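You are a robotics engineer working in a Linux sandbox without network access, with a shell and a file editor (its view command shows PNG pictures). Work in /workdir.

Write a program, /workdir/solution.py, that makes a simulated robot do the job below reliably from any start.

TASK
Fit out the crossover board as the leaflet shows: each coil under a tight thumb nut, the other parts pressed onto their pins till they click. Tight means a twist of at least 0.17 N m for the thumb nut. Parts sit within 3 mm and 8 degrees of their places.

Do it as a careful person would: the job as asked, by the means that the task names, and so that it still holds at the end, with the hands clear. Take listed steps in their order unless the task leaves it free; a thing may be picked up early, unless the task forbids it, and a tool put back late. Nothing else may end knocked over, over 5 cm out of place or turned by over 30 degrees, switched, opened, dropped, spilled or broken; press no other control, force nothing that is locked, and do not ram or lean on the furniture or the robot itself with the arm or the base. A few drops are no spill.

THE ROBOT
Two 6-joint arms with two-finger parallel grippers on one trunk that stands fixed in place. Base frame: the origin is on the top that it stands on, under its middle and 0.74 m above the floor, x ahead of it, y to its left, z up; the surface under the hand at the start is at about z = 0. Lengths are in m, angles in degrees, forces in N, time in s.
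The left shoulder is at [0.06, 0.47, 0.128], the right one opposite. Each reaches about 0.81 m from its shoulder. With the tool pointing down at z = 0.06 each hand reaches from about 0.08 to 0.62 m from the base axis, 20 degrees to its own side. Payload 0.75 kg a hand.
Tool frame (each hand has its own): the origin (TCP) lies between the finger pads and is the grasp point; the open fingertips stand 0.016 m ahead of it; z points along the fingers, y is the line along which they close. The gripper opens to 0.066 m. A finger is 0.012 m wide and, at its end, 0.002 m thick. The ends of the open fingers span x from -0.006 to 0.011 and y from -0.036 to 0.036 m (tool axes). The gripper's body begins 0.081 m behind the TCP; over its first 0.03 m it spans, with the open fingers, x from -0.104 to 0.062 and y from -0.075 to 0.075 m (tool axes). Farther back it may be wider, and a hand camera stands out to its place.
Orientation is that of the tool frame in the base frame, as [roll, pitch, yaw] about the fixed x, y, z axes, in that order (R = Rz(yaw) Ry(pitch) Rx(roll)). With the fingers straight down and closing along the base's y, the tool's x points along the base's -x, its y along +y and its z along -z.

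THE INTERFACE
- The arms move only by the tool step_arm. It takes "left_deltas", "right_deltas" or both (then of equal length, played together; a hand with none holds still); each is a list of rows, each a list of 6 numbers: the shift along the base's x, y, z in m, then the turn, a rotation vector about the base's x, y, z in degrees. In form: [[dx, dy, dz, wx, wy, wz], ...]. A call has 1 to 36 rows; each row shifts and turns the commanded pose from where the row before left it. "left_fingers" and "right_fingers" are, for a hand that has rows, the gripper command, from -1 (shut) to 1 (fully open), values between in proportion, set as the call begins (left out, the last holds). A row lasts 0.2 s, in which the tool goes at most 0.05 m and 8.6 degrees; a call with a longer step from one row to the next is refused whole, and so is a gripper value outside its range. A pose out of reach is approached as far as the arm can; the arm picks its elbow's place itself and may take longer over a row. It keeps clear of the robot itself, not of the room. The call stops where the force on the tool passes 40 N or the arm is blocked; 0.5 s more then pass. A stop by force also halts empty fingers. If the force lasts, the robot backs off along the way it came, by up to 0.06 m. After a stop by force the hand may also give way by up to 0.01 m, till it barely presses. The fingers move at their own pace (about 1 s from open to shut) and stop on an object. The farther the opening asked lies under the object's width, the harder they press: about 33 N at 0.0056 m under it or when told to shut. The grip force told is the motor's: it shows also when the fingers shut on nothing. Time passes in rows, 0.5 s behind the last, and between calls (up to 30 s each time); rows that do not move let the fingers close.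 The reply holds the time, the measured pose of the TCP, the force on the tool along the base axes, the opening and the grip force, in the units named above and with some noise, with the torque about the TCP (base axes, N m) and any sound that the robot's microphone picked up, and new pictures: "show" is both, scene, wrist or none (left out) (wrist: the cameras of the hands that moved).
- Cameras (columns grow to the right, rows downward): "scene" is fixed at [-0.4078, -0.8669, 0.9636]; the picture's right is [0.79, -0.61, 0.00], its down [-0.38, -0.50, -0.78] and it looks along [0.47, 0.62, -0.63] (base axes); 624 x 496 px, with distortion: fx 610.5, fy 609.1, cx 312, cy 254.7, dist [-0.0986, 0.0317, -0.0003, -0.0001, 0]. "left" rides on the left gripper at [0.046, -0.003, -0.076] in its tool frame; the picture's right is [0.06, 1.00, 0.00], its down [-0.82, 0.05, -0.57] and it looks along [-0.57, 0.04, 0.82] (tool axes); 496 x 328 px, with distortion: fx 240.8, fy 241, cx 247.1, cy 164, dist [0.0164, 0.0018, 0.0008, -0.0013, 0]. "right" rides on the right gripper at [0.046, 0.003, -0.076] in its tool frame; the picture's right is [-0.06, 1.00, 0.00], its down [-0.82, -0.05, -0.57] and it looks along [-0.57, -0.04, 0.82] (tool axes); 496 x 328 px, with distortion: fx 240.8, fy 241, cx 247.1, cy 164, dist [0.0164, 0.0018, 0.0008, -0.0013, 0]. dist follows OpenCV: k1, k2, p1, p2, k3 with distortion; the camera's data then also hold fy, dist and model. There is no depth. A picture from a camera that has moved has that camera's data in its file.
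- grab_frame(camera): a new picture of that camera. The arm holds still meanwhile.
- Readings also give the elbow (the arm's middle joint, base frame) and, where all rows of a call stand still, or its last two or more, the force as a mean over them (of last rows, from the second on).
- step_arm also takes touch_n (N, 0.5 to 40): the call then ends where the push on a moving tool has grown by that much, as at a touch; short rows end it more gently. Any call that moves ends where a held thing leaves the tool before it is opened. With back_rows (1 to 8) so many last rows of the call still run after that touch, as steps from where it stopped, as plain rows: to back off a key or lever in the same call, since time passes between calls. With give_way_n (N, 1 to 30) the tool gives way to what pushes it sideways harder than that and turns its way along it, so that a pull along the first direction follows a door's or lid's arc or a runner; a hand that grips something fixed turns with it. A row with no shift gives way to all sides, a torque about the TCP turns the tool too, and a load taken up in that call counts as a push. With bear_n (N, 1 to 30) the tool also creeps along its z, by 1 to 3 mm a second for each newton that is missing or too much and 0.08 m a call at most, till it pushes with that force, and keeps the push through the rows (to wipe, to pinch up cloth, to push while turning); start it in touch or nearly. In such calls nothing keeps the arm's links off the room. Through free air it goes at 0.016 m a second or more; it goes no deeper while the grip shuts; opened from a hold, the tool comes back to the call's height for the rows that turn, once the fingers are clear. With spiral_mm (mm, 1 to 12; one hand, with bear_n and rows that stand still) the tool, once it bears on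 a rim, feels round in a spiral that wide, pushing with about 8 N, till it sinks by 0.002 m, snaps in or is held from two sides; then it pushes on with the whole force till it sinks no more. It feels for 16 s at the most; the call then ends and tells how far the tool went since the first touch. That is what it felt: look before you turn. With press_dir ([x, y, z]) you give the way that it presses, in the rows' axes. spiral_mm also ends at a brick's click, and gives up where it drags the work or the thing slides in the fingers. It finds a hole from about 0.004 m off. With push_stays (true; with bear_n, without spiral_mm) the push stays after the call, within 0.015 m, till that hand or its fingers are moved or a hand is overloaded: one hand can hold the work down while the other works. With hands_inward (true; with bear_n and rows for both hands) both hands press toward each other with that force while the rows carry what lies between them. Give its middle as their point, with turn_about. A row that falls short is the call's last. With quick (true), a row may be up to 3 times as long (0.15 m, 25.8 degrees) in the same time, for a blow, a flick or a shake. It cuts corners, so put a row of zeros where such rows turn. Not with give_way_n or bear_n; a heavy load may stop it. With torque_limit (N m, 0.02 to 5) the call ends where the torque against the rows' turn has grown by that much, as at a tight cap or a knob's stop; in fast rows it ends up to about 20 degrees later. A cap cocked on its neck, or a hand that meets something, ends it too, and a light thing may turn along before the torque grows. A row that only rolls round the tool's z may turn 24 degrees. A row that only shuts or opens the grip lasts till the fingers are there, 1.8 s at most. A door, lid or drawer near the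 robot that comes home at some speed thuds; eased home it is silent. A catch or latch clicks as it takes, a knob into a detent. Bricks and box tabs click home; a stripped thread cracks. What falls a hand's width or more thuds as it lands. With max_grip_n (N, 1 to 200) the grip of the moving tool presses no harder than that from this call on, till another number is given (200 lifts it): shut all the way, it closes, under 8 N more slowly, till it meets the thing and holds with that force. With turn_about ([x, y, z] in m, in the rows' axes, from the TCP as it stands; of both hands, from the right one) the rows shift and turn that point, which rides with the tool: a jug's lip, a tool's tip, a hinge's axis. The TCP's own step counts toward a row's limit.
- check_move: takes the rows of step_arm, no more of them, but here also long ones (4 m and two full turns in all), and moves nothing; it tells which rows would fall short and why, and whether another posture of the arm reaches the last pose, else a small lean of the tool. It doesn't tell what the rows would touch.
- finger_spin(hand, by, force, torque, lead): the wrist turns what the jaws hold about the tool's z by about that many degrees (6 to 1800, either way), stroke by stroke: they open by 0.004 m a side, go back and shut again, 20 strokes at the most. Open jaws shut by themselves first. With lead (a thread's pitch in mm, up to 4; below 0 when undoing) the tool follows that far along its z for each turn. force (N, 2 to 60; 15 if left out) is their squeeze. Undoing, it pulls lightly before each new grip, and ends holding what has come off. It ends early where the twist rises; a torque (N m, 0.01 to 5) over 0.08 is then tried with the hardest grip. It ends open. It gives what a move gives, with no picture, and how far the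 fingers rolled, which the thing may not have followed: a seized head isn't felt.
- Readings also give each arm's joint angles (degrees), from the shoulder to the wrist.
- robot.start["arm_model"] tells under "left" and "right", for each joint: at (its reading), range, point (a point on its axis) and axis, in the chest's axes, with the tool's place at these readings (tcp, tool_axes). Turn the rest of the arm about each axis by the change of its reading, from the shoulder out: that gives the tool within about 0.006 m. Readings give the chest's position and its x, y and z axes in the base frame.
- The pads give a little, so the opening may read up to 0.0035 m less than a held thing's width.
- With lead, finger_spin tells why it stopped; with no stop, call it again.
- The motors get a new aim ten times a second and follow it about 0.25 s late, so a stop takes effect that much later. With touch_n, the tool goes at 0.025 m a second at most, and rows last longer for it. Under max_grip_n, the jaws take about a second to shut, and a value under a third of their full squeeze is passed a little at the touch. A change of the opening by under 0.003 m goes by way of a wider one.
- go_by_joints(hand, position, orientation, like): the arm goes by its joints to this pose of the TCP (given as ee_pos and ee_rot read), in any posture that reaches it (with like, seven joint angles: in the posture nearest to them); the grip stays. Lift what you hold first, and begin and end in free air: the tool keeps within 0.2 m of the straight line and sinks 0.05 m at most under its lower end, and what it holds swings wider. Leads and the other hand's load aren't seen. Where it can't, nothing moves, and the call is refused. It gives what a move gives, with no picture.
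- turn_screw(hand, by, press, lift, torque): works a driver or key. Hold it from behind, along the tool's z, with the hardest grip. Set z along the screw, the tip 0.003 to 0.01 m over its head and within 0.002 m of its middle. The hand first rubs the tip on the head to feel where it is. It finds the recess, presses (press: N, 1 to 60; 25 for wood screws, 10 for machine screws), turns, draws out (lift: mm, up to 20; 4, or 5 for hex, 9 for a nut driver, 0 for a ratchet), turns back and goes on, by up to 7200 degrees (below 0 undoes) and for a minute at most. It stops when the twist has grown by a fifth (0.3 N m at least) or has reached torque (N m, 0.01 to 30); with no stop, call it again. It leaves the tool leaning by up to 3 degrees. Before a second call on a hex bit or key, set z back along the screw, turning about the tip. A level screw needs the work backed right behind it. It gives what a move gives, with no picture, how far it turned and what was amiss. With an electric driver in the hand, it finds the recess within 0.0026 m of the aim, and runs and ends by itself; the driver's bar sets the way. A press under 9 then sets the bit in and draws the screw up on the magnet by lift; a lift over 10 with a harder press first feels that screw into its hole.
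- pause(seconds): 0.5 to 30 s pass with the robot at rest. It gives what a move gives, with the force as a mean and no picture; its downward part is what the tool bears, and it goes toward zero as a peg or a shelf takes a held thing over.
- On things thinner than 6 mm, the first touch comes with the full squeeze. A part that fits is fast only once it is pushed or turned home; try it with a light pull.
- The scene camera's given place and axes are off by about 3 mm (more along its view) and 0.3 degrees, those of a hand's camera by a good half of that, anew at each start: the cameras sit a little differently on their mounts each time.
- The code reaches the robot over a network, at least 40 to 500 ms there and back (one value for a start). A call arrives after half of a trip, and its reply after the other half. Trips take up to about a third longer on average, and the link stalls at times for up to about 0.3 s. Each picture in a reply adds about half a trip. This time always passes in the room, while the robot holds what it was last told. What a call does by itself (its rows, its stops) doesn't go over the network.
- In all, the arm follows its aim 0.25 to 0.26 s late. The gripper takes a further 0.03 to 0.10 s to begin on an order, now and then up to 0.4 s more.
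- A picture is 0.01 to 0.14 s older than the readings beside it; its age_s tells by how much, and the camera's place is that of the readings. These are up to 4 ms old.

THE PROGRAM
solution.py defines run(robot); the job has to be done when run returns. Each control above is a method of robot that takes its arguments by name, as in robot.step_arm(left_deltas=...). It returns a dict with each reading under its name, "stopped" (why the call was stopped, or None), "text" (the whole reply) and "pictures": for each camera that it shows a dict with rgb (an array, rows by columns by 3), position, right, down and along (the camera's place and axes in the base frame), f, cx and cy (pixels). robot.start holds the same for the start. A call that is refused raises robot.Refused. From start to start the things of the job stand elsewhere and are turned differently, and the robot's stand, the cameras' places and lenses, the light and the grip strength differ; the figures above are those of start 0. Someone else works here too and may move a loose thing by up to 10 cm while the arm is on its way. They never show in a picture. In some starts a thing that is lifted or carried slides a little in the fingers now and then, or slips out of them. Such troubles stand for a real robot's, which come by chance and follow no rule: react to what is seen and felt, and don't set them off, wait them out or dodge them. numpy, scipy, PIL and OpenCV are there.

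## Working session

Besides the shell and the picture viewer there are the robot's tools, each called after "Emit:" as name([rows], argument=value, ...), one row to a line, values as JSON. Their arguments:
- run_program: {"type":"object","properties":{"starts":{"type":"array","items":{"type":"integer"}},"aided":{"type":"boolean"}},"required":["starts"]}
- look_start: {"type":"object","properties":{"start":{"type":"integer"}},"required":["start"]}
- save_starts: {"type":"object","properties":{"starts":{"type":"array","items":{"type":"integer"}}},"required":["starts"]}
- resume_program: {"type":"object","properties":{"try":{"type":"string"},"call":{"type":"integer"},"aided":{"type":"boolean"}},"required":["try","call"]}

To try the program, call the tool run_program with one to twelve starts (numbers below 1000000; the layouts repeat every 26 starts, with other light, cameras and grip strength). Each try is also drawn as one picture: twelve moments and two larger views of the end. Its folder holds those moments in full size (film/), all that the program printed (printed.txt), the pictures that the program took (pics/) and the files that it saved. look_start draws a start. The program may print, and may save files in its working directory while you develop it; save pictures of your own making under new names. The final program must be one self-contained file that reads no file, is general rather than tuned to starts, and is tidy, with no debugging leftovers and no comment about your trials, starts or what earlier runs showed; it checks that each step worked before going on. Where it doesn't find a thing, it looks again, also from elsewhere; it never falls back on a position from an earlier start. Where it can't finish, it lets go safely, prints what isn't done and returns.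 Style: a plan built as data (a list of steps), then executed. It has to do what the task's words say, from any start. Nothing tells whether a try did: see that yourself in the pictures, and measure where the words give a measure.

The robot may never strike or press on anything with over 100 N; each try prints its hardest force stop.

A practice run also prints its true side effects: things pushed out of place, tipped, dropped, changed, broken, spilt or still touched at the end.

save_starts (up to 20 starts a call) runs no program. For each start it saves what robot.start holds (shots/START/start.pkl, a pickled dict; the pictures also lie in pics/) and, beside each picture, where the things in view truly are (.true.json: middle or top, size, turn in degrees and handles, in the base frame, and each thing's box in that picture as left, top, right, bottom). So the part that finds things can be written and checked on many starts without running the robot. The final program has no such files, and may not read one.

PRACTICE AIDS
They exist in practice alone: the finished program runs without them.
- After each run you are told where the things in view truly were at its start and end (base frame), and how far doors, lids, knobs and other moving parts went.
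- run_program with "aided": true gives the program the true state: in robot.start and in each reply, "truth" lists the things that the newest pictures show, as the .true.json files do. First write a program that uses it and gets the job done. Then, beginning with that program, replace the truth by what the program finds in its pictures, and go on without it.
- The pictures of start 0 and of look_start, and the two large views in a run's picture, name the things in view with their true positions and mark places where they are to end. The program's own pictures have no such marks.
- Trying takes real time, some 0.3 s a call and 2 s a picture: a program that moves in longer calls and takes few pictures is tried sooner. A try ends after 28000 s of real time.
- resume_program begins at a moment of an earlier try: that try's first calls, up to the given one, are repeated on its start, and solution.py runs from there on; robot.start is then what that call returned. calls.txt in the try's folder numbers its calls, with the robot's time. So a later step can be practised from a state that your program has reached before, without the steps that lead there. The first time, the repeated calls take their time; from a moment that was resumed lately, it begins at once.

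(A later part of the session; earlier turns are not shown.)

```bash
cd /workdir; cat src/a_base.py src/b_board.py src/c_arm.py
```

```text
"""Fits out the crossover board: coils, thumb nuts, then the plug-in parts, in the leaflet's order.

Each arm first calibrates itself on the board's white print. Parts are found by fitting their
shapes to the edges in the hand cameras' pictures, and are seated by feel. One that falls is looked
for, stood up again and brought back. Poses are 4 x 4 matrices in the base frame, lengths are in m and angles in radians.
"""
from contextlib import suppress
from dataclasses import dataclass
from functools import cache, cached_property
from itertools import islice, product

import cv2
import numpy as np
from scipy.optimize import least_squares
from scipy.spatial.transform import Rotation

MM = 0.001
DEG = np.pi / 180
UP = np.array([0.0, 0.0, 1.0])
inv = np.linalg.inv
norm = np.linalg.norm


# ---------------------------------------------------------------- geometry

def pose(position=(0, 0, 0), turn=(0, 0, 0)):
    """The pose with this position and rotation vector."""
    matrix = np.eye(4)
    matrix[:3, :3] = cv2.Rodrigues(np.asarray(turn, float))[0]
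    matrix[:3, 3] = position
    return matrix


def standing(x, y, z, yaw):
    return pose((x, y, z), (0, 0, yaw))


def moved(frame, shift=(0, 0, 0), turn=(0, 0, 0)):
    """The frame shifted, and turned about its own origin, in the outer axes."""
    result = pose(turn=turn) @ frame
    result[:3, 3] = frame[:3, 3] + shift
    return result


def raised(frame, height):
    return moved(frame, height * UP)


def difference(goal, frame):
    """The shift and the turn that take the frame to the goal, as six numbers."""
    turn = Rotation.from_matrix(goal[:3, :3] @ frame[:3, :3].T).as_rotvec()
    return np.r_[goal[:3, 3] - frame[:3, 3], turn]


def transform(frame, points):
    return np.asarray(points) @ frame[:3, :3].T + frame[:3, 3]


def yaw_of(frame):
    return np.arctan2(frame[1, 0], frame[0, 0])


def wrapped(angle, period=2 * np.pi):
    return (angle + period / 2) % period - period / 2


def unit(vectors):
    return vectors / np.maximum(norm(vectors, axis=-1, keepdims=True), 1e-12)


def pointing_down(position, heading, lean=0.0):
    """A tool pose with the fingers down and the camera looking toward the heading.

    A positive lean swings the fingertips toward the heading.
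    """
    return pose(position, (0, 0, heading)) @ pose(turn=(0, np.pi - lean, 0))


def heading_of(tool):
    return np.arctan2(-tool[0, 1], tool[1, 1])


def lean_of(tool):
    return np.arctan2(-tool[2, 0], -tool[2, 2])


def levelled(frame):
    """The frame, tilted by the least that makes one of its axes vertical."""
    axis = frame[:3, abs(frame[2, :3]).argmax()]
    normal = np.cross(axis * np.sign(axis[2]), UP)
    return moved(frame, turn=unit(normal) * np.arcsin(norm(normal)))


def tumbles(frame):
    """The quarter turns from upright: 0, 1 on its side, or 2 upside down."""
    return round(np.arccos(np.clip(frame[2, 2], -1, 1)) / (90 * DEG))


def fit_pose(residuals, start, spread, scale, rounds=3):
    """Robust Gauss-Newton on a small parameter vector whose prior is zero, with this spread.

    Returns the parameters and their covariance.
    """
    values = np.array(start, float)
    for _ in range(rounds):
        errors = residuals(values)
        slopes = np.stack([(residuals(values + step) - errors) / 1e-5 for step in np.eye(len(values)) * 1e-5], 1)
        weights = 1 / (1 + (errors / scale) ** 2)
        information = slopes.T @ (slopes * weights[:, None]) + np.diag(1 / spread ** 2)
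        values -= np.linalg.solve(information, slopes.T @ (weights * errors) + values / spread ** 2)
    return values, inv(information)


# ---------------------------------------------------------------- pictures

# One finger in the tool frame (mm), its y counted from the pad: three straight edges, and two
# convex pieces that cover its outline.
FINGER_EDGES = np.array([[(8.78, 0.29, 17.88), (15.84, 18.84, -20.0)],
                         [(8.78, 0.29, 17.88), (-0.98, -0.18, 16.65)],
                         [(-0.98, -0.18, 16.65), (-17.99, 4.57, -30.0)]]) * MM
FINGER_PIECES = [np.array(piece) * MM for piece in (
    [(8.8, 0.3, 17.9), (-1, -0.2, 16.6), (-33, 8.6, -71), (21.2, 33, -49), (21, 3.8, -39), (-20, 30, -71)],
    [(28.3, 3.5, -46), (28.3, 24, -45.5), (27, 34, -50), (-33, 8.6, -71), (-30, 45, -71), (28, 45, -71),
     (21, 4, -60)])]


def on_finger(points, side, opening):
    return (points + (0, opening / 2, 0)) * (1, side, 1)


class View:
    """A picture with its lens and the best known pose of its camera."""

    def __init__(self, picture):
        self.rgb = np.asarray(picture["rgb"], np.float32)
        self.smooth = cv2.GaussianBlur(self.rgb, (0, 0), 0.7)
        self.lens = np.array([[picture["f"], 0, picture["cx"]], [0, picture["fy"], picture["cy"]], [0, 0, 1.0]])
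        self.distortion = np.array(picture["dist"], float)
        axes = np.array([picture["right"], picture["down"], picture["along"]]).T
        self.told = pose(picture["position"], Rotation.from_matrix(axes).as_rotvec())
        self.camera = self.told
        self.free = np.ones(self.rgb.shape[:2], np.uint8)
        self.tool = None
        self.opening = None

    @cached_property
    def slopes(self):
        """The slopes of the three colours' logarithms to the right, then downward."""
        logarithm = np.log(self.smooth + 25)
        slopes = [cv2.Sobel(logarithm, cv2.CV_32F, *order, scale=1 / 8) for order in ((1, 0), (0, 1))]
        return np.concatenate(slopes, 2) * self.free[..., None]

    @cached_property
    def tints(self):
        """Each pixel's redness, blueness and brightness against the table's, as logarithms."""
        red, green, blue = np.moveaxis(np.log(self.smooth + 10), 2, 0)
        tints = np.dstack([red - green, blue - green, (red + green + blue) / 3])
        table = tints[(self.free > 0) & (blue > np.maximum(red + 0.03, green)) & (green > 4.2)]
        return tints - (np.median(table, 0) if len(table) > 500 else np.float32((-0.15, 0.12, 4.9)))

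    def project(self, points, camera=None):
        """Pixels of the points; those outside the lens's field land far outside the picture."""
        camera = self.camera if camera is None else camera
        local = (np.asarray(points) - camera[:3, 3]) @ camera[:3, :3]
        depth = np.maximum(local[..., 2], 1e-3)
        x, y = local[..., 0] / depth, local[..., 1] / depth
        k1, k2, p1, p2, k3 = self.distortion
        r = np.minimum(x * x + y * y, 2.0)
        gain = 1 + r * (k1 + r * (k2 + r * k3))
        u = x * gain + 2 * p1 * np.clip(x * y, -1, 1) + p2 * (r + 2 * np.minimum(x * x, 2))
        v = y * gain + 2 * p2 * np.clip(x * y, -1, 1) + p1 * (r + 2 * np.minimum(y * y, 2))
        return np.stack([u, v], -1) * self.lens.diagonal()[:2] + self.lens[:2, 2]

    def on_plane(self, pixels, height):
        """Where the rays through these pixels meet the level plane at this height."""
        flat = cv2.undistortPoints(np.reshape(pixels, (-1, 1, 2)).astype(float), self.lens, self.distortion)[:, 0]
        rays = np.c_[flat, np.ones(len(flat))] @ self.camera[:3, :3].T
        return self.camera[:3, 3] + rays * ((height - self.camera[2, 3]) / np.minimum(rays[:, 2:], -1e-3))

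    def sample(self, image, pixels):
        """The image's values at the pixels, zero outside it."""
        flat = np.clip(np.reshape(pixels, (-1, 2)), -9, 9999).astype(np.float32)
        padded = np.zeros((-(-max(len(flat), 1) // 512) * 512, 2), np.float32)
        padded[:len(flat)] = flat
        values = cv2.remap(image, padded.reshape(-1, 512, 2), None, cv2.INTER_LINEAR)
        return values.reshape(len(padded), -1)[:len(flat)].reshape(np.shape(pixels)[:-1] + image.shape[2:])

    def sees(self, pixels):
        return self.sample(self.free, pixels) > 0

    def normals(self, points, tangents, camera=None):
        """Pixels of points on an edge, and the edge's unit normals in the picture."""
        pixels = self.project(points, camera)
        along = unit(self.project(points + 1e-4 * tangents, camera) - pixels)
        return pixels, np.stack([along[..., 1], -along[..., 0]], -1)

    def mask(self, pixels):
        """Leaves out what lies within the pixels' hull."""
        hull = cv2.convexHull(np.round(pixels).astype(np.int32))
        cv2.fillConvexPoly(self.free, hull, 0)
        cv2.polylines(self.free, [hull], True, 0, 6)

    def mask_fingers(self, mount):
        self.free[:] = 0
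        self.free[3:-3, 3:-3] = 1
        for side, piece in product((-1, 1), FINGER_PIECES):
            self.mask(self.project(on_finger(piece, side, self.opening), mount))


def peaks(strength, offsets):
    """For each row of strengths: the offset of its highest peak, the peak's index, and whether it is one."""
    rows = np.arange(len(strength))
    best = np.clip(strength.argmax(1), 1, len(offsets) - 2)
    before, at, after = strength[rows, best - 1], strength[rows, best], strength[rows, best + 1]
    fraction = 0.5 * (before - after) / np.minimum(before - 2 * at + after, -1e-6)
    return offsets[best] + np.clip(fraction, -1, 1) * (offsets[1] - offsets[0]), best, (at >= before) & (at >= after)


def find_mount(views, told_mount):
    """The camera's true pose on the gripper, from the open fingers' edges in several pictures."""
    view = views[0]
    grey = np.mean([v.smooth.mean(2) for v in views], 0).astype(np.float32)
    points, tangents = [], []
    for side, ((start, end), count, low, high, outward) in product((-1, 1), zip(
            FINGER_EDGES, (14, 5, 16), (0.08, 0.25, 0.08), (0.7, 0.75, 0.9), (1, -1, -1))):
        points.append(on_finger(start + np.linspace(low, high, count)[:, None] * (end - start), side, view.opening))
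        tangents.append(np.tile(unit(end - start) * (1, side, 1) * outward * side, (count, 1)))
    points, tangents = np.vstack(points), np.vstack(tangents)
    change = np.zeros(6)
    for reach in (22, 14, 8, 4, 2):
        pixels, normals = view.normals(points, tangents, moved(told_mount, change[:3], change[3:]))
        offsets = np.arange(-reach, reach + 0.1, 0.25)
        line = pixels[:, None] + offsets[:, None] * normals[:, None]
        outside, inside = (view.sample(grey, line + d * normals[:, None]) for d in (0.75, -0.75))
        offset, _, good = peaks((outside - inside) * (inside > 0), offsets)
        found = pixels + offset[:, None] * normals
        change, _ = fit_pose(
            lambda c: ((view.project(points, moved(told_mount, c[:3], c[3:])) - found) * normals).sum(1)[good],
            change, np.array([5 * MM] * 3 + [0.3 * DEG] * 3), reach / 5)
    return moved(told_mount, change[:3], change[3:])


# ---------------------------------------------------------------- the board

BOARD_SIZE = np.array([0.300, 0.170])
BOARD_TOP = 0.022
# The white outlines, in mm from the board's middle: x, y and a radius or a length and a width.
PRINT = {"L1": (-108, 42, 28.1), "L2": (-32, 42, 22.05), "L3": (32, 42, 17.05),
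         "R1": (80, 42, 25.2, 16.15), "R2": (124, 42, 25.2, 16.15),
         "C1": (-115, -20, 31.25, 31.15), "C2": (-62, -20, 25.15, 25.15), "C3": (-5, -20, 37.1, 21.15),
         "C4": (52, -20, 29.15, 17.15), "F1": (110, -20, 23.2, 16.15),
         "IN": (-75, -66, 41.15, 19.3), "OUT": (75, -66, 41.15, 19.3)}


def print_lines(step=2.0):
    """Points along the white outlines and their tangents, in the board's frame."""
    points, tangents = [], []
    for x, y, *size in PRINT.values():
        if len(size) == 1:
            angles = np.arange(0, 2 * np.pi, step / size[0])
            points.append((x, y) + size[0] * np.c_[np.cos(angles), np.sin(angles)])
            tangents.append(np.c_[-np.sin(angles), np.cos(angles)])
            continue
        for across in np.array([(1, 0), (0, 1), (-1, 0), (0, -1)]):
            along = across[::-1]
            half = abs(along @ size) / 2 - 2
            run = np.linspace(-half, half, int(2 * half / step) + 1)
            points.append((x, y) + across * size / 2 + run[:, None] * along)
            tangents.append(np.tile(along, (len(run), 1)))
    return np.pad(np.vstack(points) * MM, ((0, 0), (0, 1))), np.pad(np.vstack(tangents), ((0, 0), (0, 1)))


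PRINT_POINTS, PRINT_TANGENTS = print_lines()


def search_board(view, guess, reach, yaws, cell):
    """The board's pose within a reach and some yaws of the guess, by its green face and its white print."""
    red, green, blue = np.moveaxis(view.smooth, 2, 0)
    is_green = np.clip(((green - np.maximum(red, blue)) / (green + 10) - 0.08) * 12, -1, 1) * view.free
    lines = np.minimum(cv2.morphologyEx(view.smooth.min(2), cv2.MORPH_TOPHAT, np.ones((7, 7), np.uint8)), 40) / 40
    lines = (lines - cv2.GaussianBlur(lines, (0, 0), 4)) * view.free
    margin, steps = round(0.016 / cell), round(reach / cell)
    half = np.round(BOARD_SIZE / 2 / cell).astype(int) + margin
    face = -np.ones(2 * half[::-1] + 1, np.float32)
    face[margin:-margin, margin:-margin] = 1
    drawn = np.zeros_like(face)
    spots = np.round(PRINT_POINTS[:, :2] / cell).astype(int) + half
    drawn[spots[:, 1], spots[:, 0]] = 1
    drawn = cv2.GaussianBlur(drawn, (0, 0), 1.0)
    xs, ys = (np.arange(-n - steps, n + steps + 1) * cell for n in half)
    grid = np.stack([*np.meshgrid(xs, ys), np.zeros((len(ys), len(xs)))], -1)
    best = (-np.inf, None)
    for yaw in yaws:
        frame = guess @ standing(0, 0, 0, yaw)
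        pixels = view.project(transform(frame, grid))
        score = (cv2.matchTemplate(view.sample(is_green, pixels), face / face.size, cv2.TM_CCORR)
                 + cv2.matchTemplate(view.sample(lines, pixels), drawn / drawn.sum(), cv2.TM_CCORR))
        _, top, _, (column, row) = cv2.minMaxLoc(score)
        if top > best[0]:
            best = (top, frame @ pose(((column - steps) * cell, (row - steps) * cell, 0)))
    return best[1]


def fit_print(view, board, spread, hidden=None, reaches=(5, 4, 3, 2, 1.5)):
    """The camera's pose that lays the board's print on the picture's white lines.

    Returns that pose, how many points of the print agree with it, and its covariance.
    """
    points = transform(board, PRINT_POINTS)
    tangents = PRINT_TANGENTS @ board[:3, :3].T
    shown = view.sees(view.project(points)) if hidden is None else view.sees(view.project(points)) & ~hidden(points)
    points, tangents = points[shown], tangents[shown]
    white = np.ascontiguousarray(view.smooth.min(2))
    change, agreeing, covariance = np.zeros(6), 0, np.diag(spread ** 2)
    for reach in reaches if len(points) else ():
        pixels, normals = view.normals(points, tangents, moved(view.camera, change[:3], change[3:]))
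        offsets = np.arange(-reach, reach + 0.1, 0.5)
        line = pixels[:, None] + offsets[:, None] * normals[:, None]
        left, middle, right = (view.sample(white, line + d * normals[:, None]) for d in (-3, 0, 3))
        offset, best, good = peaks((2 * middle - left - right) * (np.minimum(left, right) > 0), offsets)
        good &= (middle - np.maximum(left, right))[np.arange(len(best)), best] > 15
        found = pixels + offset[:, None] * normals

        def errors(c):
            return ((view.project(points, moved(view.camera, c[:3], c[3:])) - found) * normals).sum(1)[good]

        change, covariance = fit_pose(errors, change, spread, reach / 4)
        agreeing = int((abs(errors(change)) < 0.5).sum())
    return moved(view.camera, change[:3], change[3:]), agreeing, covariance


def sight_board(view, guess):
    """The camera's pose in the board's frame, though its given tilt be some degrees off, or None."""
    given = view.camera
    for pitch, roll in sorted(product((0, -3, 3, -6, 6), (0, -4, 4)), key=norm):
        view.camera = given @ pose(turn=(pitch * DEG, roll * DEG, 0))
        board = search_board(view, guess, 0.06, np.arange(-12, 12.1, 1.5) * DEG, 2 * MM)
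        camera, agreeing, _ = fit_print(view, board, np.array([0.02] * 3 + [0.1] * 3), reaches=(7, 6, 5, 4, 3, 2, 1.5))
        if agreeing > max(120, 0.65 * view.sees(view.project(transform(board, PRINT_POINTS), camera)).sum()):
            return inv(board) @ camera
    return None


# ---------------------------------------------------------------- the arms

FULL_OPENING = 0.066
STILL = [0.0] * 6
TOOL_AXES = np.array([[0, 0, 1, 0], [0, 1, 0, 0], [-1, 0, 0, 0], [0, 0, 0, 1.0]])


class Setback(Exception):
    """Something went otherwise than planned; the step can be tried again."""


class Defeat(Setback):
    """A setback after which another try is of no use."""


class Arm:
    """One arm: its kinematics, the errors of its readings, and its motions between true poses.

    Its angles are the waist's azimuth, the dips of the upper arm and of the forearm against it,
    and the wrist's roll, pitch and roll.
    """

    def __init__(self, robot, side):
        self.robot, self.side, self.reply = robot, side, robot.start
        model = robot.start["arm_model"][side]
        points = np.array(model["point"])
        self.shoulder = points[1] + robot.start["chest position"]
        self.upper, self.fore = norm(points[3] - points[1]), norm(points[5] - points[3])
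        self.hand = norm(model["tcp"] - points[5])
        self.ranges = np.array(model["range"])[[0, 1, 3, 4, 5, 6]] * DEG
        self.ranges[4, 0] = 12 * DEG    # the wrist stays bent, clear of its singular pose
        self.zeros = np.array([0, *(np.array(model["at"])[[1, 3]] * DEG - self.angles(self.reading())[1:3]), 0, 0, 0])
        self.offsets = np.zeros(6)
        self.told_mount = self.mount = inv(self.reading()) @ View(robot.start["pictures"][side]).told
        self.aim = self.reading()
        self.came_from = self.aim[:3, 3]
        self.load = None
        self.held = None
        self.clicks = 0

    # Kinematics.

    def forward(self, angles):
        frame = pose(self.shoulder, (0, 0, angles[0])) @ pose(turn=(0, angles[1], 0))
        frame = frame @ pose((self.upper, 0, 0), (0, angles[2], 0)) @ pose((self.fore, 0, 0), (angles[3], 0, 0))
        return frame @ pose(turn=(0, angles[4], 0)) @ pose((self.hand, 0, 0), (angles[5], 0, 0)) @ TOOL_AXES

    def wrist(self, tool):
        return tool[:3, 3] - self.hand * tool[:3, 2] - self.shoulder

    def angles(self, tool):
        x, y, z = self.wrist(tool)
        span = min(norm((x, y, z)), self.upper + self.fore - 1e-6)
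        bend = np.arccos((span ** 2 - self.upper ** 2 - self.fore ** 2) / (2 * self.upper * self.fore))
        dip = -np.arctan2(z, np.hypot(x, y)) - np.arcsin(self.fore * np.sin(bend) / span)
        azimuth = np.arctan2(y, x)
        rest = (pose(turn=(0, 0, azimuth)) @ pose(turn=(0, dip + bend, 0))).T @ tool @ TOOL_AXES.T
        return np.array([azimuth, dip, bend, np.arctan2(rest[1, 0], -rest[2, 0]),
                         np.arccos(np.clip(rest[0, 0], -1, 1)), np.arctan2(rest[0, 1], rest[0, 2])])

    def slack(self, tool):
        """How far the pose is within reach, in m; a degree to a joint's end counts as a mm."""
        angles = self.angles(tool) - self.offsets + self.zeros
        joints = min((angles - self.ranges[:, 0]).min(), (self.ranges[:, 1] - angles).min()) / DEG - 3
        return min(joints * MM, self.upper + self.fore - 3 * MM - norm(self.wrist(tool)))

    def within_reach(self, tool):
        """The pose, drawn toward the shoulder as far as needed."""
        wrist = self.wrist(tool)
        radius = np.sqrt((self.upper + self.fore - 0.012) ** 2 - wrist[2] ** 2)
        return moved(tool, -max(0, norm(wrist[:2]) - radius) * unit(wrist * (1, 1, 0)))

    def between(self, start, end):
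        """Poses on the straight line from one pose to another, with the wrist's joints turning evenly."""
        first, last = self.angles(start), self.angles(end)
        count = int(max(norm(end[:3, 3] - start[:3, 3]) / 0.038, abs(last - first).max() / (7 * DEG))) + 1
        path = []
        for share in np.arange(1, count + 1) / count:
            tool = self.forward(first + share * (last - first))
            tool[:3, 3] = start[:3, 3] + share * (end[:3, 3] - start[:3, 3])
            path.append(self.within_reach(tool))
        return path

    def reading(self):
        turn = Rotation.from_euler("xyz", self.reply[self.side + "_ee_rot"], degrees=True).as_rotvec()
        return pose(self.reply[self.side + "_ee_pos"], turn)

    def corrected(self, reading):
        return self.forward(self.angles(reading) + self.offsets)

    def tool(self):
        """The tool's true pose."""
        return self.corrected(self.reading())

    def opening(self):
        return self.reply[self.side + "_grip_width"]

    # Friction: a joint stands still till its aim leads it by the half width of a band.

    def band(self, angles):
        """The middle and the half width of each joint's band; both grow with the arm's leverage."""
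        reach = self.upper * np.cos(angles[1]) + self.fore * np.cos(angles[1] + angles[2])
        return (np.array([0, 0.22 - 2.72 * reach, -0.5, 0, 0.1, 0]) * DEG,
                np.array([0.15, 1.7 * reach - 0.03, 0.39, 0.14, 0.13, 0.12]) * DEG)

    def rows_through(self, path, pace):
        """Rows through true poses. Each joint is led by its band as it moves, and not at all in the end."""
        tools = [self.tool()]
        for tool in path:
            change = difference(tool, tools[-1])
            count = int(max(norm(change[:3]) / pace, norm(change[3:]) / (7 * DEG))) + 1
            tools += [moved(tools[-1], *np.split(change * k / count, 2)) for k in range(1, count + 1)]
        angles = np.unwrap([self.angles(tool) for tool in tools], axis=0) - self.offsets
        last, goals = angles[0], [*angles[1:-1], *(angles[-1] - np.outer((0.4, 0.1, 0, 0), angles[-1] - angles[-2]))]
        lead, aims = np.zeros(6), [self.aim]
        for goal in goals:
            moves = abs(goal - last) > 0.06 * DEG
            lead, last = np.where(moves, np.sign(goal - last), lead), np.where(moves, goal, last)
            middle, half = self.band(goal)
            aims.append(self.forward(goal + middle + lead * half))
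        aims.append(self.forward(goal + middle))
        rows = []
        for change in map(difference, aims[1:], aims):
            count = int(max(norm(change[:3]) / 0.049, norm(change[3:]) / (8.5 * DEG))) + 1
            rows += [change / count] * count
        return rows

    # Calls.

    def deltas(self, rows):
        return {self.side + "_deltas": [[*map(float, row[:3]), *map(float, np.degrees(row[3:]))] for row in rows]}

    def step(self, rows, opening=None, **options):
        """Plays rows of shifts and turns; with an opening, the fingers go there."""
        if opening is not None:
            options[self.side + "_fingers"] = float(np.clip(2 * opening / FULL_OPENING - 1, -1, 1))
        self.reply = self.robot.step_arm(**self.deltas(rows), **options)
        self.clicks += "snap" in self.reply["text"]
        for row in rows:
            self.aim = moved(self.aim, row[:3], row[3:])
        if self.reply["stopped"] or "bear_n" in options:
            self.aim = self.reading()
        return self.reply

    def push(self, path, pace, **options):
        """Moves through true poses, though something may hold the tool back."""
        rows, self.came_from = self.rows_through(path, pace), self.tool()[:3, 3]
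        for first in range(0, len(rows), 36):
            if self.step(rows[first:first + 36], **options)["stopped"]:
                raise Setback(self.reply["stopped"])

    def follow(self, path, pace=0.04, **options):
        """Moves through true poses in free air, where the joints show how the aim really lies."""
        self.push(path, pace, **options)
        angles = self.angles(self.reading())
        centred = self.forward(angles + self.band(angles)[0])
        self.aim = moved(self.aim, *np.split(difference(centred, self.aim) / 2, 2))

    def settle(self, goal, within=1.0 * MM, tries=4):
        """Works off what is left between the tool and a goal close by."""
        for _ in range(tries):
            error = difference(goal, self.tool())
            if norm(error[:2]) < within and abs(error[2]) < 2 * within and norm(error[3:]) < 1 * DEG:
                return
            self.follow([goal], pace=0.01)

    def lower(self, tool, beyond=0.0):
        """Goes down to a pose, or a little beyond. Returns how far above the pose the tool has stayed."""
        self.push([raised(tool, -beyond)], 0.005)
        return self.tool()[2, 3] - tool[2, 3]

    def bear(self, force):
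        self.step([STILL] * 6, bear_n=force, press_dir=[0, 0, -1])

    def roll(self, angle, pace, **options):
        """Turns the last joint alone to the angle."""
        turn = angle - self.angles(self.aim)[5]
        count = int(abs(turn) / pace) + 1
        return self.step([np.r_[0, 0, 0, self.aim[:3, 2] * turn / count]] * count, **options)

    def can_follow(self, path):
        """Asks the robot whether the arm keeps clear of its own body on the path."""
        aims = [self.aim] + [self.forward(self.angles(tool) - self.offsets) for tool in path[::-4][::-1]]
        return "fall short" not in self.robot.check_move(**self.deltas(map(difference, aims[1:], aims)))["text"]

    def look(self):
        """A picture from the hand, with the camera's pose as well as it is known."""
        view = View(self.robot.grab_frame(camera=self.side)["pictures"][self.side])
        view.opening = self.opening()
        self.place_view(view)
        return view

    def place_view(self, view):
        view.tool = self.corrected(view.told @ inv(self.told_mount))
        view.camera = view.tool @ self.mount
        view.mask_fingers(self.mount)


def calibrate(arms, sightings, board):
    """Fits the arms' joint offsets and the board's pose to the cameras' poses as seen from the board."""
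    spread = np.array([0.7, 0.7, 0.7, 3, 2, 5] * len(arms)) * DEG
    read = [arm.angles(view.told @ inv(arm.told_mount)) for arm, view, _ in sightings]

    def errors(values):
        frame = standing(*values[:2], BOARD_TOP, values[2])
        offsets = dict(zip(arms, values[3:].reshape(-1, 6)))
        misses = [difference(frame @ seen, arm.forward(angles + offsets[arm]) @ arm.mount)
                  for (arm, _, seen), angles in zip(sightings, read)]
        return np.r_[np.ravel(np.array(misses) / ([0.6 * MM] * 3 + [0.15 * DEG] * 3)), values[3:] / spread]

    start = np.r_[board[:2, 3], yaw_of(board), np.ravel([arm.offsets for arm in arms])]
    fit = least_squares(errors, start, loss="soft_l1", f_scale=2.0, x_scale=0.01)
    for arm, offsets in zip(arms, fit.x[3:].reshape(-1, 6)):
        arm.offsets = offsets
    return standing(*fit.x[:2], BOARD_TOP, fit.x[2])
```

```bash
cd /workdir; cat src/d_shape.py src/e_find.py
```

```text
# ---------------------------------------------------------------- shapes

class Prism:
    """An upright convex solid, given in mm: a box (length, width) or a cylinder (diameter)."""

    def __init__(self, size, low, high, colour=None):
        self.round, self.colour = len(size) == 1, colour
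        self.low, self.high = low * MM, high * MM
        angles = np.arange(32) * np.pi / 16
        corners = np.c_[np.cos(angles), np.sin(angles)] if self.round else np.array([(1, 1), (-1, 1), (-1, -1), (1, -1)])
        self.corners = np.pad(corners * size * MM / 2, ((0, 0), (0, 1)))
        self.sides = np.roll(self.corners, -1, 0) - self.corners
        self.normals = np.vstack([unit(np.cross(self.sides, UP)), UP, -UP])
        self.limits = np.r_[(self.normals[:-2] * self.corners).sum(1), self.high, -self.low]

    def distance(self, points):
        """How far the points lie outside it, at the least. Heights are surer, so a gap above counts threefold."""
        gaps = points @ self.normals.T - self.limits
        return np.maximum(gaps.max(-1), 3 * gaps[..., -2])

    def hides(self, points, eye):
        start, end = points @ self.normals.T - self.limits + 0.1 * MM, self.normals @ eye - self.limits
        crossing = start / np.where(abs(start - end) < 1e-9, 1e-9, start - end)
        enters = np.where(start > 0, np.where(end > 0, 1, crossing), 0).max(1)
        return enters < np.where((start <= 0) & (end > 0), crossing, 1).min(1)

    def edges(self, step):
        """Rows of a point on an edge, its tangent and the normals of the two faces that meet there."""
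        rows = []
        for index, (corner, side, normal) in enumerate(zip(self.corners, self.sides, self.normals)):
            for (height, cap), share in product(((self.high, UP), (self.low, -UP)), shares(norm(side), step)):
                rows.append((corner + share * side + height * UP, unit(side), normal, cap))
            for share in shares(self.high - self.low, step):
                height = self.low + share * (self.high - self.low)
                rows.append((corner + height * UP, UP, normal, self.normals[:-2][index - 1]))
        return np.array(rows)

    def patches(self):
        """Rows of a point on a face, clear of its edges, and the face's normal times the area that it stands for."""
        middles = (self.corners + self.sides / 2)[::3 if self.round else 1]
        spots = np.vstack([middles] + [middles + share * self.sides for share in (-0.3, 0.3) if not self.round])
        cap = np.cross(self.corners, self.sides).sum(0) / 4 / len(spots) + 0 * spots
        rows = [(spots * share + height * UP, side * cap)
                for share in (0.5, 0.72) for height, side in ((self.high, 1), (self.low, -1))]
        if self.high - self.low > 4 * MM:
            wall = np.cross(self.sides, UP) * (self.high - self.low) * len(self.sides) / len(spots) / 3
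            wall = np.resize(wall[::3 if self.round else 1], spots.shape)
            rows += [(spots + (self.low + share * (self.high - self.low)) * UP, wall) for share in (0.17, 0.45, 0.85)]
        return np.vstack([np.stack(row, 1) for row in rows])


def shares(length, step):
    count = max(1, round(length / step))
    return (np.arange(count) + 0.5) / count


class Shape:
    """Prisms on a common upright axis, whose origin is the middle of the underside."""

    def __init__(self, *prisms, step=2.5 * MM):
        self.prisms = prisms
        edges, patches = [p.edges(step) for p in prisms], [p.patches() for p in prisms]
        self.edges, self.patches = np.vstack(edges), np.vstack(patches)
        self.is_smooth = np.concatenate([p.round & (e[:, 1, 2] > 0.5) for p, e in zip(prisms, edges)])
        self.colours = np.concatenate([[p.colour] * len(rows) for p, rows in zip(prisms, patches)])
        self.points = self.edges[:, 0]
        self.middle = self.points[:, 2].max() / 2 * UP

    def distance(self, points):
        return np.min([prism.distance(points) for prism in self.prisms], 0)

    def hides(self, points, eye):
        return np.any([prism.hides(points, eye) for prism in self.prisms], 0)

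    def heights(self, frame):
        """The heights of its lowest and its highest point."""
        heights = transform(frame, self.points)[:, 2]
        return heights.min(), heights.max()

    def resting(self, turned):
        """The pose with this orientation in which it touches the plane z = 0, its middle over the origin."""
        x, y, _ = transform(turned, self.middle)
        return moved(turned, (-x, -y, -self.heights(turned)[0]))

    def outline(self, frame, view):
        """The edge points that the view shows, their tangents, and which of them are on a silhouette."""
        eye = transform(inv(frame), view.camera[:3, 3])
        facing = np.einsum("nfk,nk->nf", self.edges[:, 2:], eye - self.edges[:, 0]) > 0
        rim = facing[:, 0] != facing[:, 1]
        shown = np.flatnonzero(rim | (facing[:, 0] & ~self.is_smooth))
        shown = shown[~self.hides(self.edges[shown, 0], eye)]
        return self.edges[shown, 0], self.edges[shown, 1], rim[shown]

    def faces(self, frame, view):
        """The points on its faces that the view shows, their colours and their weights: the well lit count most."""
        points, areas = self.patches[:, 0], self.patches[:, 1] / MM ** 2
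        eye = transform(inv(frame), view.camera[:3, 3])
        facing = (unit(areas) * unit(eye - points)).sum(1)
        shown = np.flatnonzero((facing > 0.35) & self.colours.astype(bool))
        shown = shown[~self.hides(points[shown], eye)]
        weights = facing * (0.3 * norm(areas, axis=1) + np.maximum(areas @ frame[2, :3], 0))
        return points[shown], self.colours[shown], weights[shown]


@dataclass
class Kind:
    """A kind of part, with its length, width and height where it is gripped."""
    shape: Shape
    size: np.ndarray
    grips: tuple        # heights of the fingertips over its underside, the best first
    waist: float        # where on its axis it is gripped when it has fallen over
    period: float       # the turn after which it looks the same, or 0 if it is round
    rests: tuple        # the turns about x and y, in degrees, in which it can rest
    marks: np.ndarray = None    # rows of a point, a tangent and a normal, on a line that only its lower end has
    is_box: bool = False

    def stances(self, tilt):
        """Its poses on a level face with this tilt."""
        period = 2 * np.pi if max(tilt) % 180 and not self.is_box else self.period
        return [self.shape.resting(standing(0, 0, 0, yaw) @ pose(turn=np.array([*tilt, 0]) * DEG))
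                for yaw in np.arange(0, period or 0.1, 15 * DEG)]


def block(length, width, height, colour):
    size = (length - 0.6, width - 0.5)
    seam = Prism(size, 7, 7).edges(2 * MM)
    return Kind(Shape(Prism(size, 0, height - 1.3, colour)), np.array([length, width, height]) * MM,
                (8 * MM, max(height - 12, 9) * MM), height / 2 * MM, np.pi,
                ((0, 0), (90, 0), (0, 90)), seam[seam[:, 3, 2] > 0, :3], True)


def can(foot, diameter, height, colour):
    shape = Shape(Prism((foot, foot), 0, 6.5, "black"), Prism((diameter - 0.3,), 6.5, height - 1.7, colour),
                  Prism((diameter - 5.6,), height - 0.3, height - 0.1, "metal"))
    return Kind(shape, np.array([diameter, diameter, height]) * MM, (11 * MM, (height - 15) * MM), (height / 2 + 3) * MM,
                np.pi / 2, ((0, 0), (0, 92), (0, 180)))


def coil(diameter, height):
    shape = Shape(Prism((diameter,), 0, 2, "black"), Prism((diameter - 2,), 2, height - 2, "copper"),
                  Prism((diameter,), height - 2, height, "black"), Prism((7.5,), height, height + 0.2))
    return Kind(shape, np.array([diameter, diameter, height]) * MM, (max(height - 16, 4) * MM,), height / 2 * MM,
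                0, ((0, 0), (0, 90)))


def nut():
    collar = Prism((14,), 0, 4.5, "brass")
    shape = Shape(collar, Prism((24.7,), 4.5, 11.2, "brass"), Prism((6.8,), 11.6, 11.8))
    rim = collar.edges(2 * MM)
    return Kind(shape, np.array([25, 25, 13]) * MM, (3 * MM,), 8.5 * MM,
                0, ((0, 0), (0, 90)), rim[rim[:, 3, 2] < 0][:, [0, 1, 3]])


KINDS = {"large coil": coil(52, 28), "medium coil": coil(40, 22), "small coil": coil(30, 16), "thumb nut": nut(),
         "cement resistor": block(22, 13, 34, "white"), "black capacitor": can(22, 20, 36, "black"),
         "blue capacitor": can(28, 26, 48, "blue"), "red capacitor": block(26, 14, 23, "red"),
         "yellow capacitor": block(34, 18, 28, "yellow"), "tweeter fuse": block(20, 13, 24, "orange"),
         "terminal strip": block(38, 16, 20, "grey")}


# ---------------------------------------------------------------- finding things

EDGE_CONTRAST = 0.05
LEAFLET_WIDTH = 0.42
# The least and the most redness, blueness and brightness of each colour: see View.tints.
COLOURS = {"table": ((-0.05, -0.04, -0.9), (0.04, 0.05, 0.6)), "black": ((-0.05, -0.18, -4.0), (0.2, 0.05, -0.55)),
           "copper": ((0.35, -0.9, -1.7), (0.8, -0.3, 0.1)), "brass": ((0.19, -0.7, -1.0), (0.42, -0.28, 0.7)),
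           "grey": ((0.07, -0.14, -0.8), (0.17, -0.06, 0.3)), "white": ((0.1, -0.2, -0.4), (0.2, -0.09, 0.8)),
           "metal": ((0.04, -0.17, -2.0), (0.18, -0.04, 0.9)), "red": ((0.55, -0.28, -1.5), (1.7, 0.0, 0.3)),
           "orange": ((0.45, -1.25, -0.9), (0.95, -0.4, 0.4)), "yellow": ((0.15, -1.8, -1.0), (0.4, -0.75, 0.5)),
           "blue": ((-0.55, 0.2, -1.6), (-0.12, 0.65, -0.1)), "green": ((-1.0, -0.7, -1.8), (-0.03, -0.13, 0.5)),
           "glare": ((0.09, -0.4, 0.35), (0.25, -0.05, 2.0))}
SHINY = ["brass", "metal", "white"]


def likeness(view, pixels, colours):
    """How well the pixels have these colours, from 0 to 1."""
    low, high = np.moveaxis([COLOURS[colour] for colour in colours], 1, 0)
    tints = view.sample(view.tints, pixels)
    return np.clip(1 - (np.maximum(low - tints, tints - high) / (0.04, 0.04, 0.2)).max(-1), 0, 1)


def contrast(view, pixels, normals):
    """How sharply the colour changes across the edges at these pixels, less its change along them."""
    slopes = view.sample(view.slopes, pixels)
    across = normals[..., :1] * slopes[..., :3] + normals[..., 1:] * slopes[..., 3:]
    along = normals[..., 1:] * slopes[..., :3] - normals[..., :1] * slopes[..., 3:]
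    return norm(across, axis=-1) - norm(along, axis=-1)


def fit_shape(shape, guess, views, spread, reaches=(4, 3, 2, 1.5)):
    """The pose near the guess that lays the shape's edges on those in the views.

    The spread is that of a shift and a turn in the outer axes, about the shape's middle.
    """
    middle = pose(shape.middle)
    change = np.zeros(6)

    def placed(c):
        return moved(guess @ middle, c[:3], c[3:]) @ inv(middle)

    for reach in reaches:
        frame, matches = placed(change), []
        offsets = np.arange(-reach - 0.5, reach + 0.6, 0.5)
        for view in views:
            points, tangents, rim = shape.outline(frame, view)
            pixels, normals = view.normals(transform(frame, points), tangents @ frame[:3, :3].T)
            strength = contrast(view, pixels[:, None] + offsets[:, None] * normals[:, None], normals[:, None])
            offset, best, good = peaks(strength * (1 - 0.4 * (offsets / reach) ** 2 * (reach > 2)), offsets)
            weight = np.clip(strength[np.arange(len(best)), best] / EDGE_CONTRAST - 0.3, 0, 1) * np.where(rim, 1, 0.6)
            matches.append((view, points, pixels + offset[:, None] * normals, normals * (weight * good)[:, None]))

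        def errors(c):
            return np.concatenate([((view.project(transform(placed(c), points)) - found) * normals).sum(1)
                                   for view, points, found, normals in matches])

        change, _ = fit_pose(errors, change, spread, reach / 3, rounds=2)
    return placed(change)


def share(values, weights, seen):
    """The weighted mean of each row of values, in which those that aren't seen count little, and as zero."""
    return (values * weights * seen).sum(-1) / ((weights * np.where(seen, 1, 0.2)).sum(-1) + 1e-6)


def support(shape, frame, view, shifts=np.zeros((1, 3)), slack=1.0):
    """For each shift of the shape: the shares of its edges and of its colours that the view bears out."""
    points, tangents, rim = shape.outline(frame, view)
    points = transform(frame, points)
    normals = view.normals(points, tangents @ frame[:3, :3].T)[1]
    pixels = view.project(points + shifts[:, None])
    strength = np.max([contrast(view, pixels + d * normals, normals) for d in (-slack, 0, slack)], 0)
    edges = share(np.clip(strength / EDGE_CONTRAST, 0, 1), np.where(rim, 1, 0.3), view.sees(pixels))
    spots, colours, weights = shape.faces(frame, view)
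    pixels = view.project(transform(frame, spots) + shifts[:, None])
    glare = np.maximum(view.sample(view.smooth, pixels)[..., 0] > 235, likeness(view, pixels, ["glare"]))
    matches = np.maximum(likeness(view, pixels, colours), 0.8 * glare * np.isin(colours, SHINY))
    return edges, share(matches, weights, view.sees(pixels))


def level_grid(middle, reach, cell):
    """Points of a level grid about the middle, in rows along x."""
    xs, ys = (np.arange(-round(r / cell), round(r / cell) + 1) * cell for r in np.broadcast_to(reach, 2))
    return np.stack([*np.meshgrid(xs, ys), np.zeros((len(ys), len(xs)))], -1) + middle


def views_of(views, points):
    """The four nearest views that show most of the points."""
    shown = {view: view.sees(view.project(points)).mean() for view in views}
    return sorted((view for view in views if shown[view] > 0.5),
                  key=lambda view: norm(view.camera[:3, 3] - points.mean(0)) / shown[view] ** 3)[:4]


def spots_of_things(views, grid, allowed):
    """The places on the grid, best first, where the views agree that something covers the table or the board."""
    total, count = -0.1, 0.1
    for view in views:
        pixels = view.project(grid + 0.01 * UP)
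        weight = view.sees(pixels) * np.clip((0.3 / norm(grid - view.camera[:3, 3], axis=-1)) ** 2, 0, 1)
        bare = np.maximum(likeness(view, pixels, ["table"]), likeness(view, pixels, ["green"]))
        total += weight * np.log(1 - 0.85 * bare)
        count += weight
    covered = (np.clip(np.exp(total / count) - 0.4, 0, 1) * allowed).astype(np.float32)
    cell = grid[0, 1, 0] - grid[0, 0, 0]
    blurred = sum(cv2.GaussianBlur(covered, (0, 0), width / cell) for width in (5 * MM, 11 * MM))
    tops = (blurred == cv2.dilate(blurred, np.ones((2 * round(0.01 / cell) + 1,) * 2))) & (blurred > 0.15)
    return grid[tops][np.argsort(-blurred[tops])]


def find_at(shape, views, spot, stances, loose=False):
    """The best pose of the shape near a spot on a level face, and its score up to 1.

    It starts from the best of some stances. Only a loose fit changes their tilt and their height.
    """
    views = views_of(views, transform(pose(spot) @ stances[0], 1.2 * shape.points[::5]))
    shifts = level_grid(0, 12.5 * MM, 2.5 * MM).reshape(-1, 3)
    starts = []
    for stance in stances if views else ():
        frame = pose(spot) @ stance
        slack = max(1.0, 0.8 * MM * views[0].lens[0, 0] / norm(views[0].camera[:3, 3] - spot))
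        edges, colours = np.mean([support(shape, frame, view, shifts, slack) for view in views[:2 + loose]], 0)
        if not starts and colours.max() < (0.15 if loose else 0.3):
            break
        starts.append(((edges + colours).max(), moved(frame, shifts[(edges + colours).argmax()])))
    spread = np.r_[np.array([4, 4, 3 if loose else 0.3]) * MM, np.array([8 if loose else 0.01] * 2 + [8]) * DEG]
    results = [(0.0, None)]
    for _, frame in sorted(starts, key=lambda start: -start[0])[:2 + loose]:
        frame = fit_shape(shape, frame, views, spread, (6, 4, 3, 2, 1.5)[not loose:])
        edges, colours = np.mean([support(shape, frame, view) for view in views], 0)[:, 0]
        results.append((edges * (0.3 + 0.7 * colours), frame))
    return max(results, key=lambda result: result[0])


def marked(kind, frame, view):
    """How much the view speaks for (above 0) or against the dark line at the part's lower end."""
    points, tangents, faces = np.moveaxis(kind.marks @ frame[:3, :3].T, 1, 0)
    points = points + frame[:3, 3]
    pixels, normals = view.normals(points, tangents)
    seen = view.sees(pixels) & ((faces * unit(view.camera[:3, 3] - points)).sum(1) > 0.7)
    across = view.sample(view.tints, pixels + np.arange(-4, 4.1, 0.5)[:, None, None] * normals)[..., 2]
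    darkness = (np.minimum(across[:-8], across[8:]) - across[4:-4]).max(0)
    return ((np.clip(darkness / 0.04, 0, 1) - 0.35) * seen).mean()


def find_fallen(kind, views, spot):
    """The pose of a part that may lie in any way near the spot, from close views, or None."""
    shape = kind.shape
    finds = [find_at(shape, views, spot, kind.stances(tilt), loose=True) for tilt in kind.rests]
    finds = [(score, frame) for score, frame in finds if score > 0.55]
    if not finds:
        return None
    if kind.marks is not None:
        finds += [(score, frame @ pose(2 * shape.middle, (np.pi, 0, 0))) for score, frame in finds]
        finds = [(score + np.mean([marked(kind, frame, view) for view in views]) / 2, frame) for score, frame in finds]
    frame = fit_shape(shape, max(finds, key=lambda find: find[0])[1], views, np.array([3 * MM] * 3 + [3 * DEG] * 3))
    if not kind.period:
        frame = frame @ pose(turn=(0, 0, np.arctan2(frame[2, 1], frame[2, 0])))
    if abs(frame[2, :3]).max() > np.cos(15 * DEG):
        frame = levelled(frame @ pose(shape.middle)) @ pose(-shape.middle)
    gap = shape.heights(frame)[0] - spot[2]
    return frame if gap > 3.5 * MM else raised(frame, -gap)


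def find_leaflet(views, grid):
    """The middle of the leaflet's lower edge, with x pointing behind it: the bare table ends there."""
    bare = np.max([likeness(view, pixels, ["table"]) * view.sees(pixels)
                   for view, pixels in ((view, view.project(grid)) for view in views)], 0).astype(np.float32)
    cell = grid[0, 1, 0] - grid[0, 0, 0]
    best = (-np.inf, None)
    for yaw in np.arange(-25, 25.1, 1) * DEG:
        x, y, _ = np.moveaxis(transform(standing(0, 0, 0, -yaw), level_grid(0, (0.15, 0.27), cell)), 2, 0)
        near = (abs(x) < 0.03) & (abs(y) < LEAFLET_WIDTH / 2 + 0.03)
        under = near & (x > 0) & (abs(y) < LEAFLET_WIDTH / 2)
        pattern = (near.astype(np.float32) - 2 * under) / near.sum()
        score = cv2.filter2D(2 * bare - 1, -1, pattern.astype(np.float32), borderType=cv2.BORDER_CONSTANT)
        _, top, _, (column, row) = cv2.minMaxLoc(score, (grid[..., 0] > 0.41).astype(np.uint8))
        if top > best[0]:
            best = (top, standing(*grid[row, column], yaw))
    return best[1] if best[0] > 0.6 else None
```

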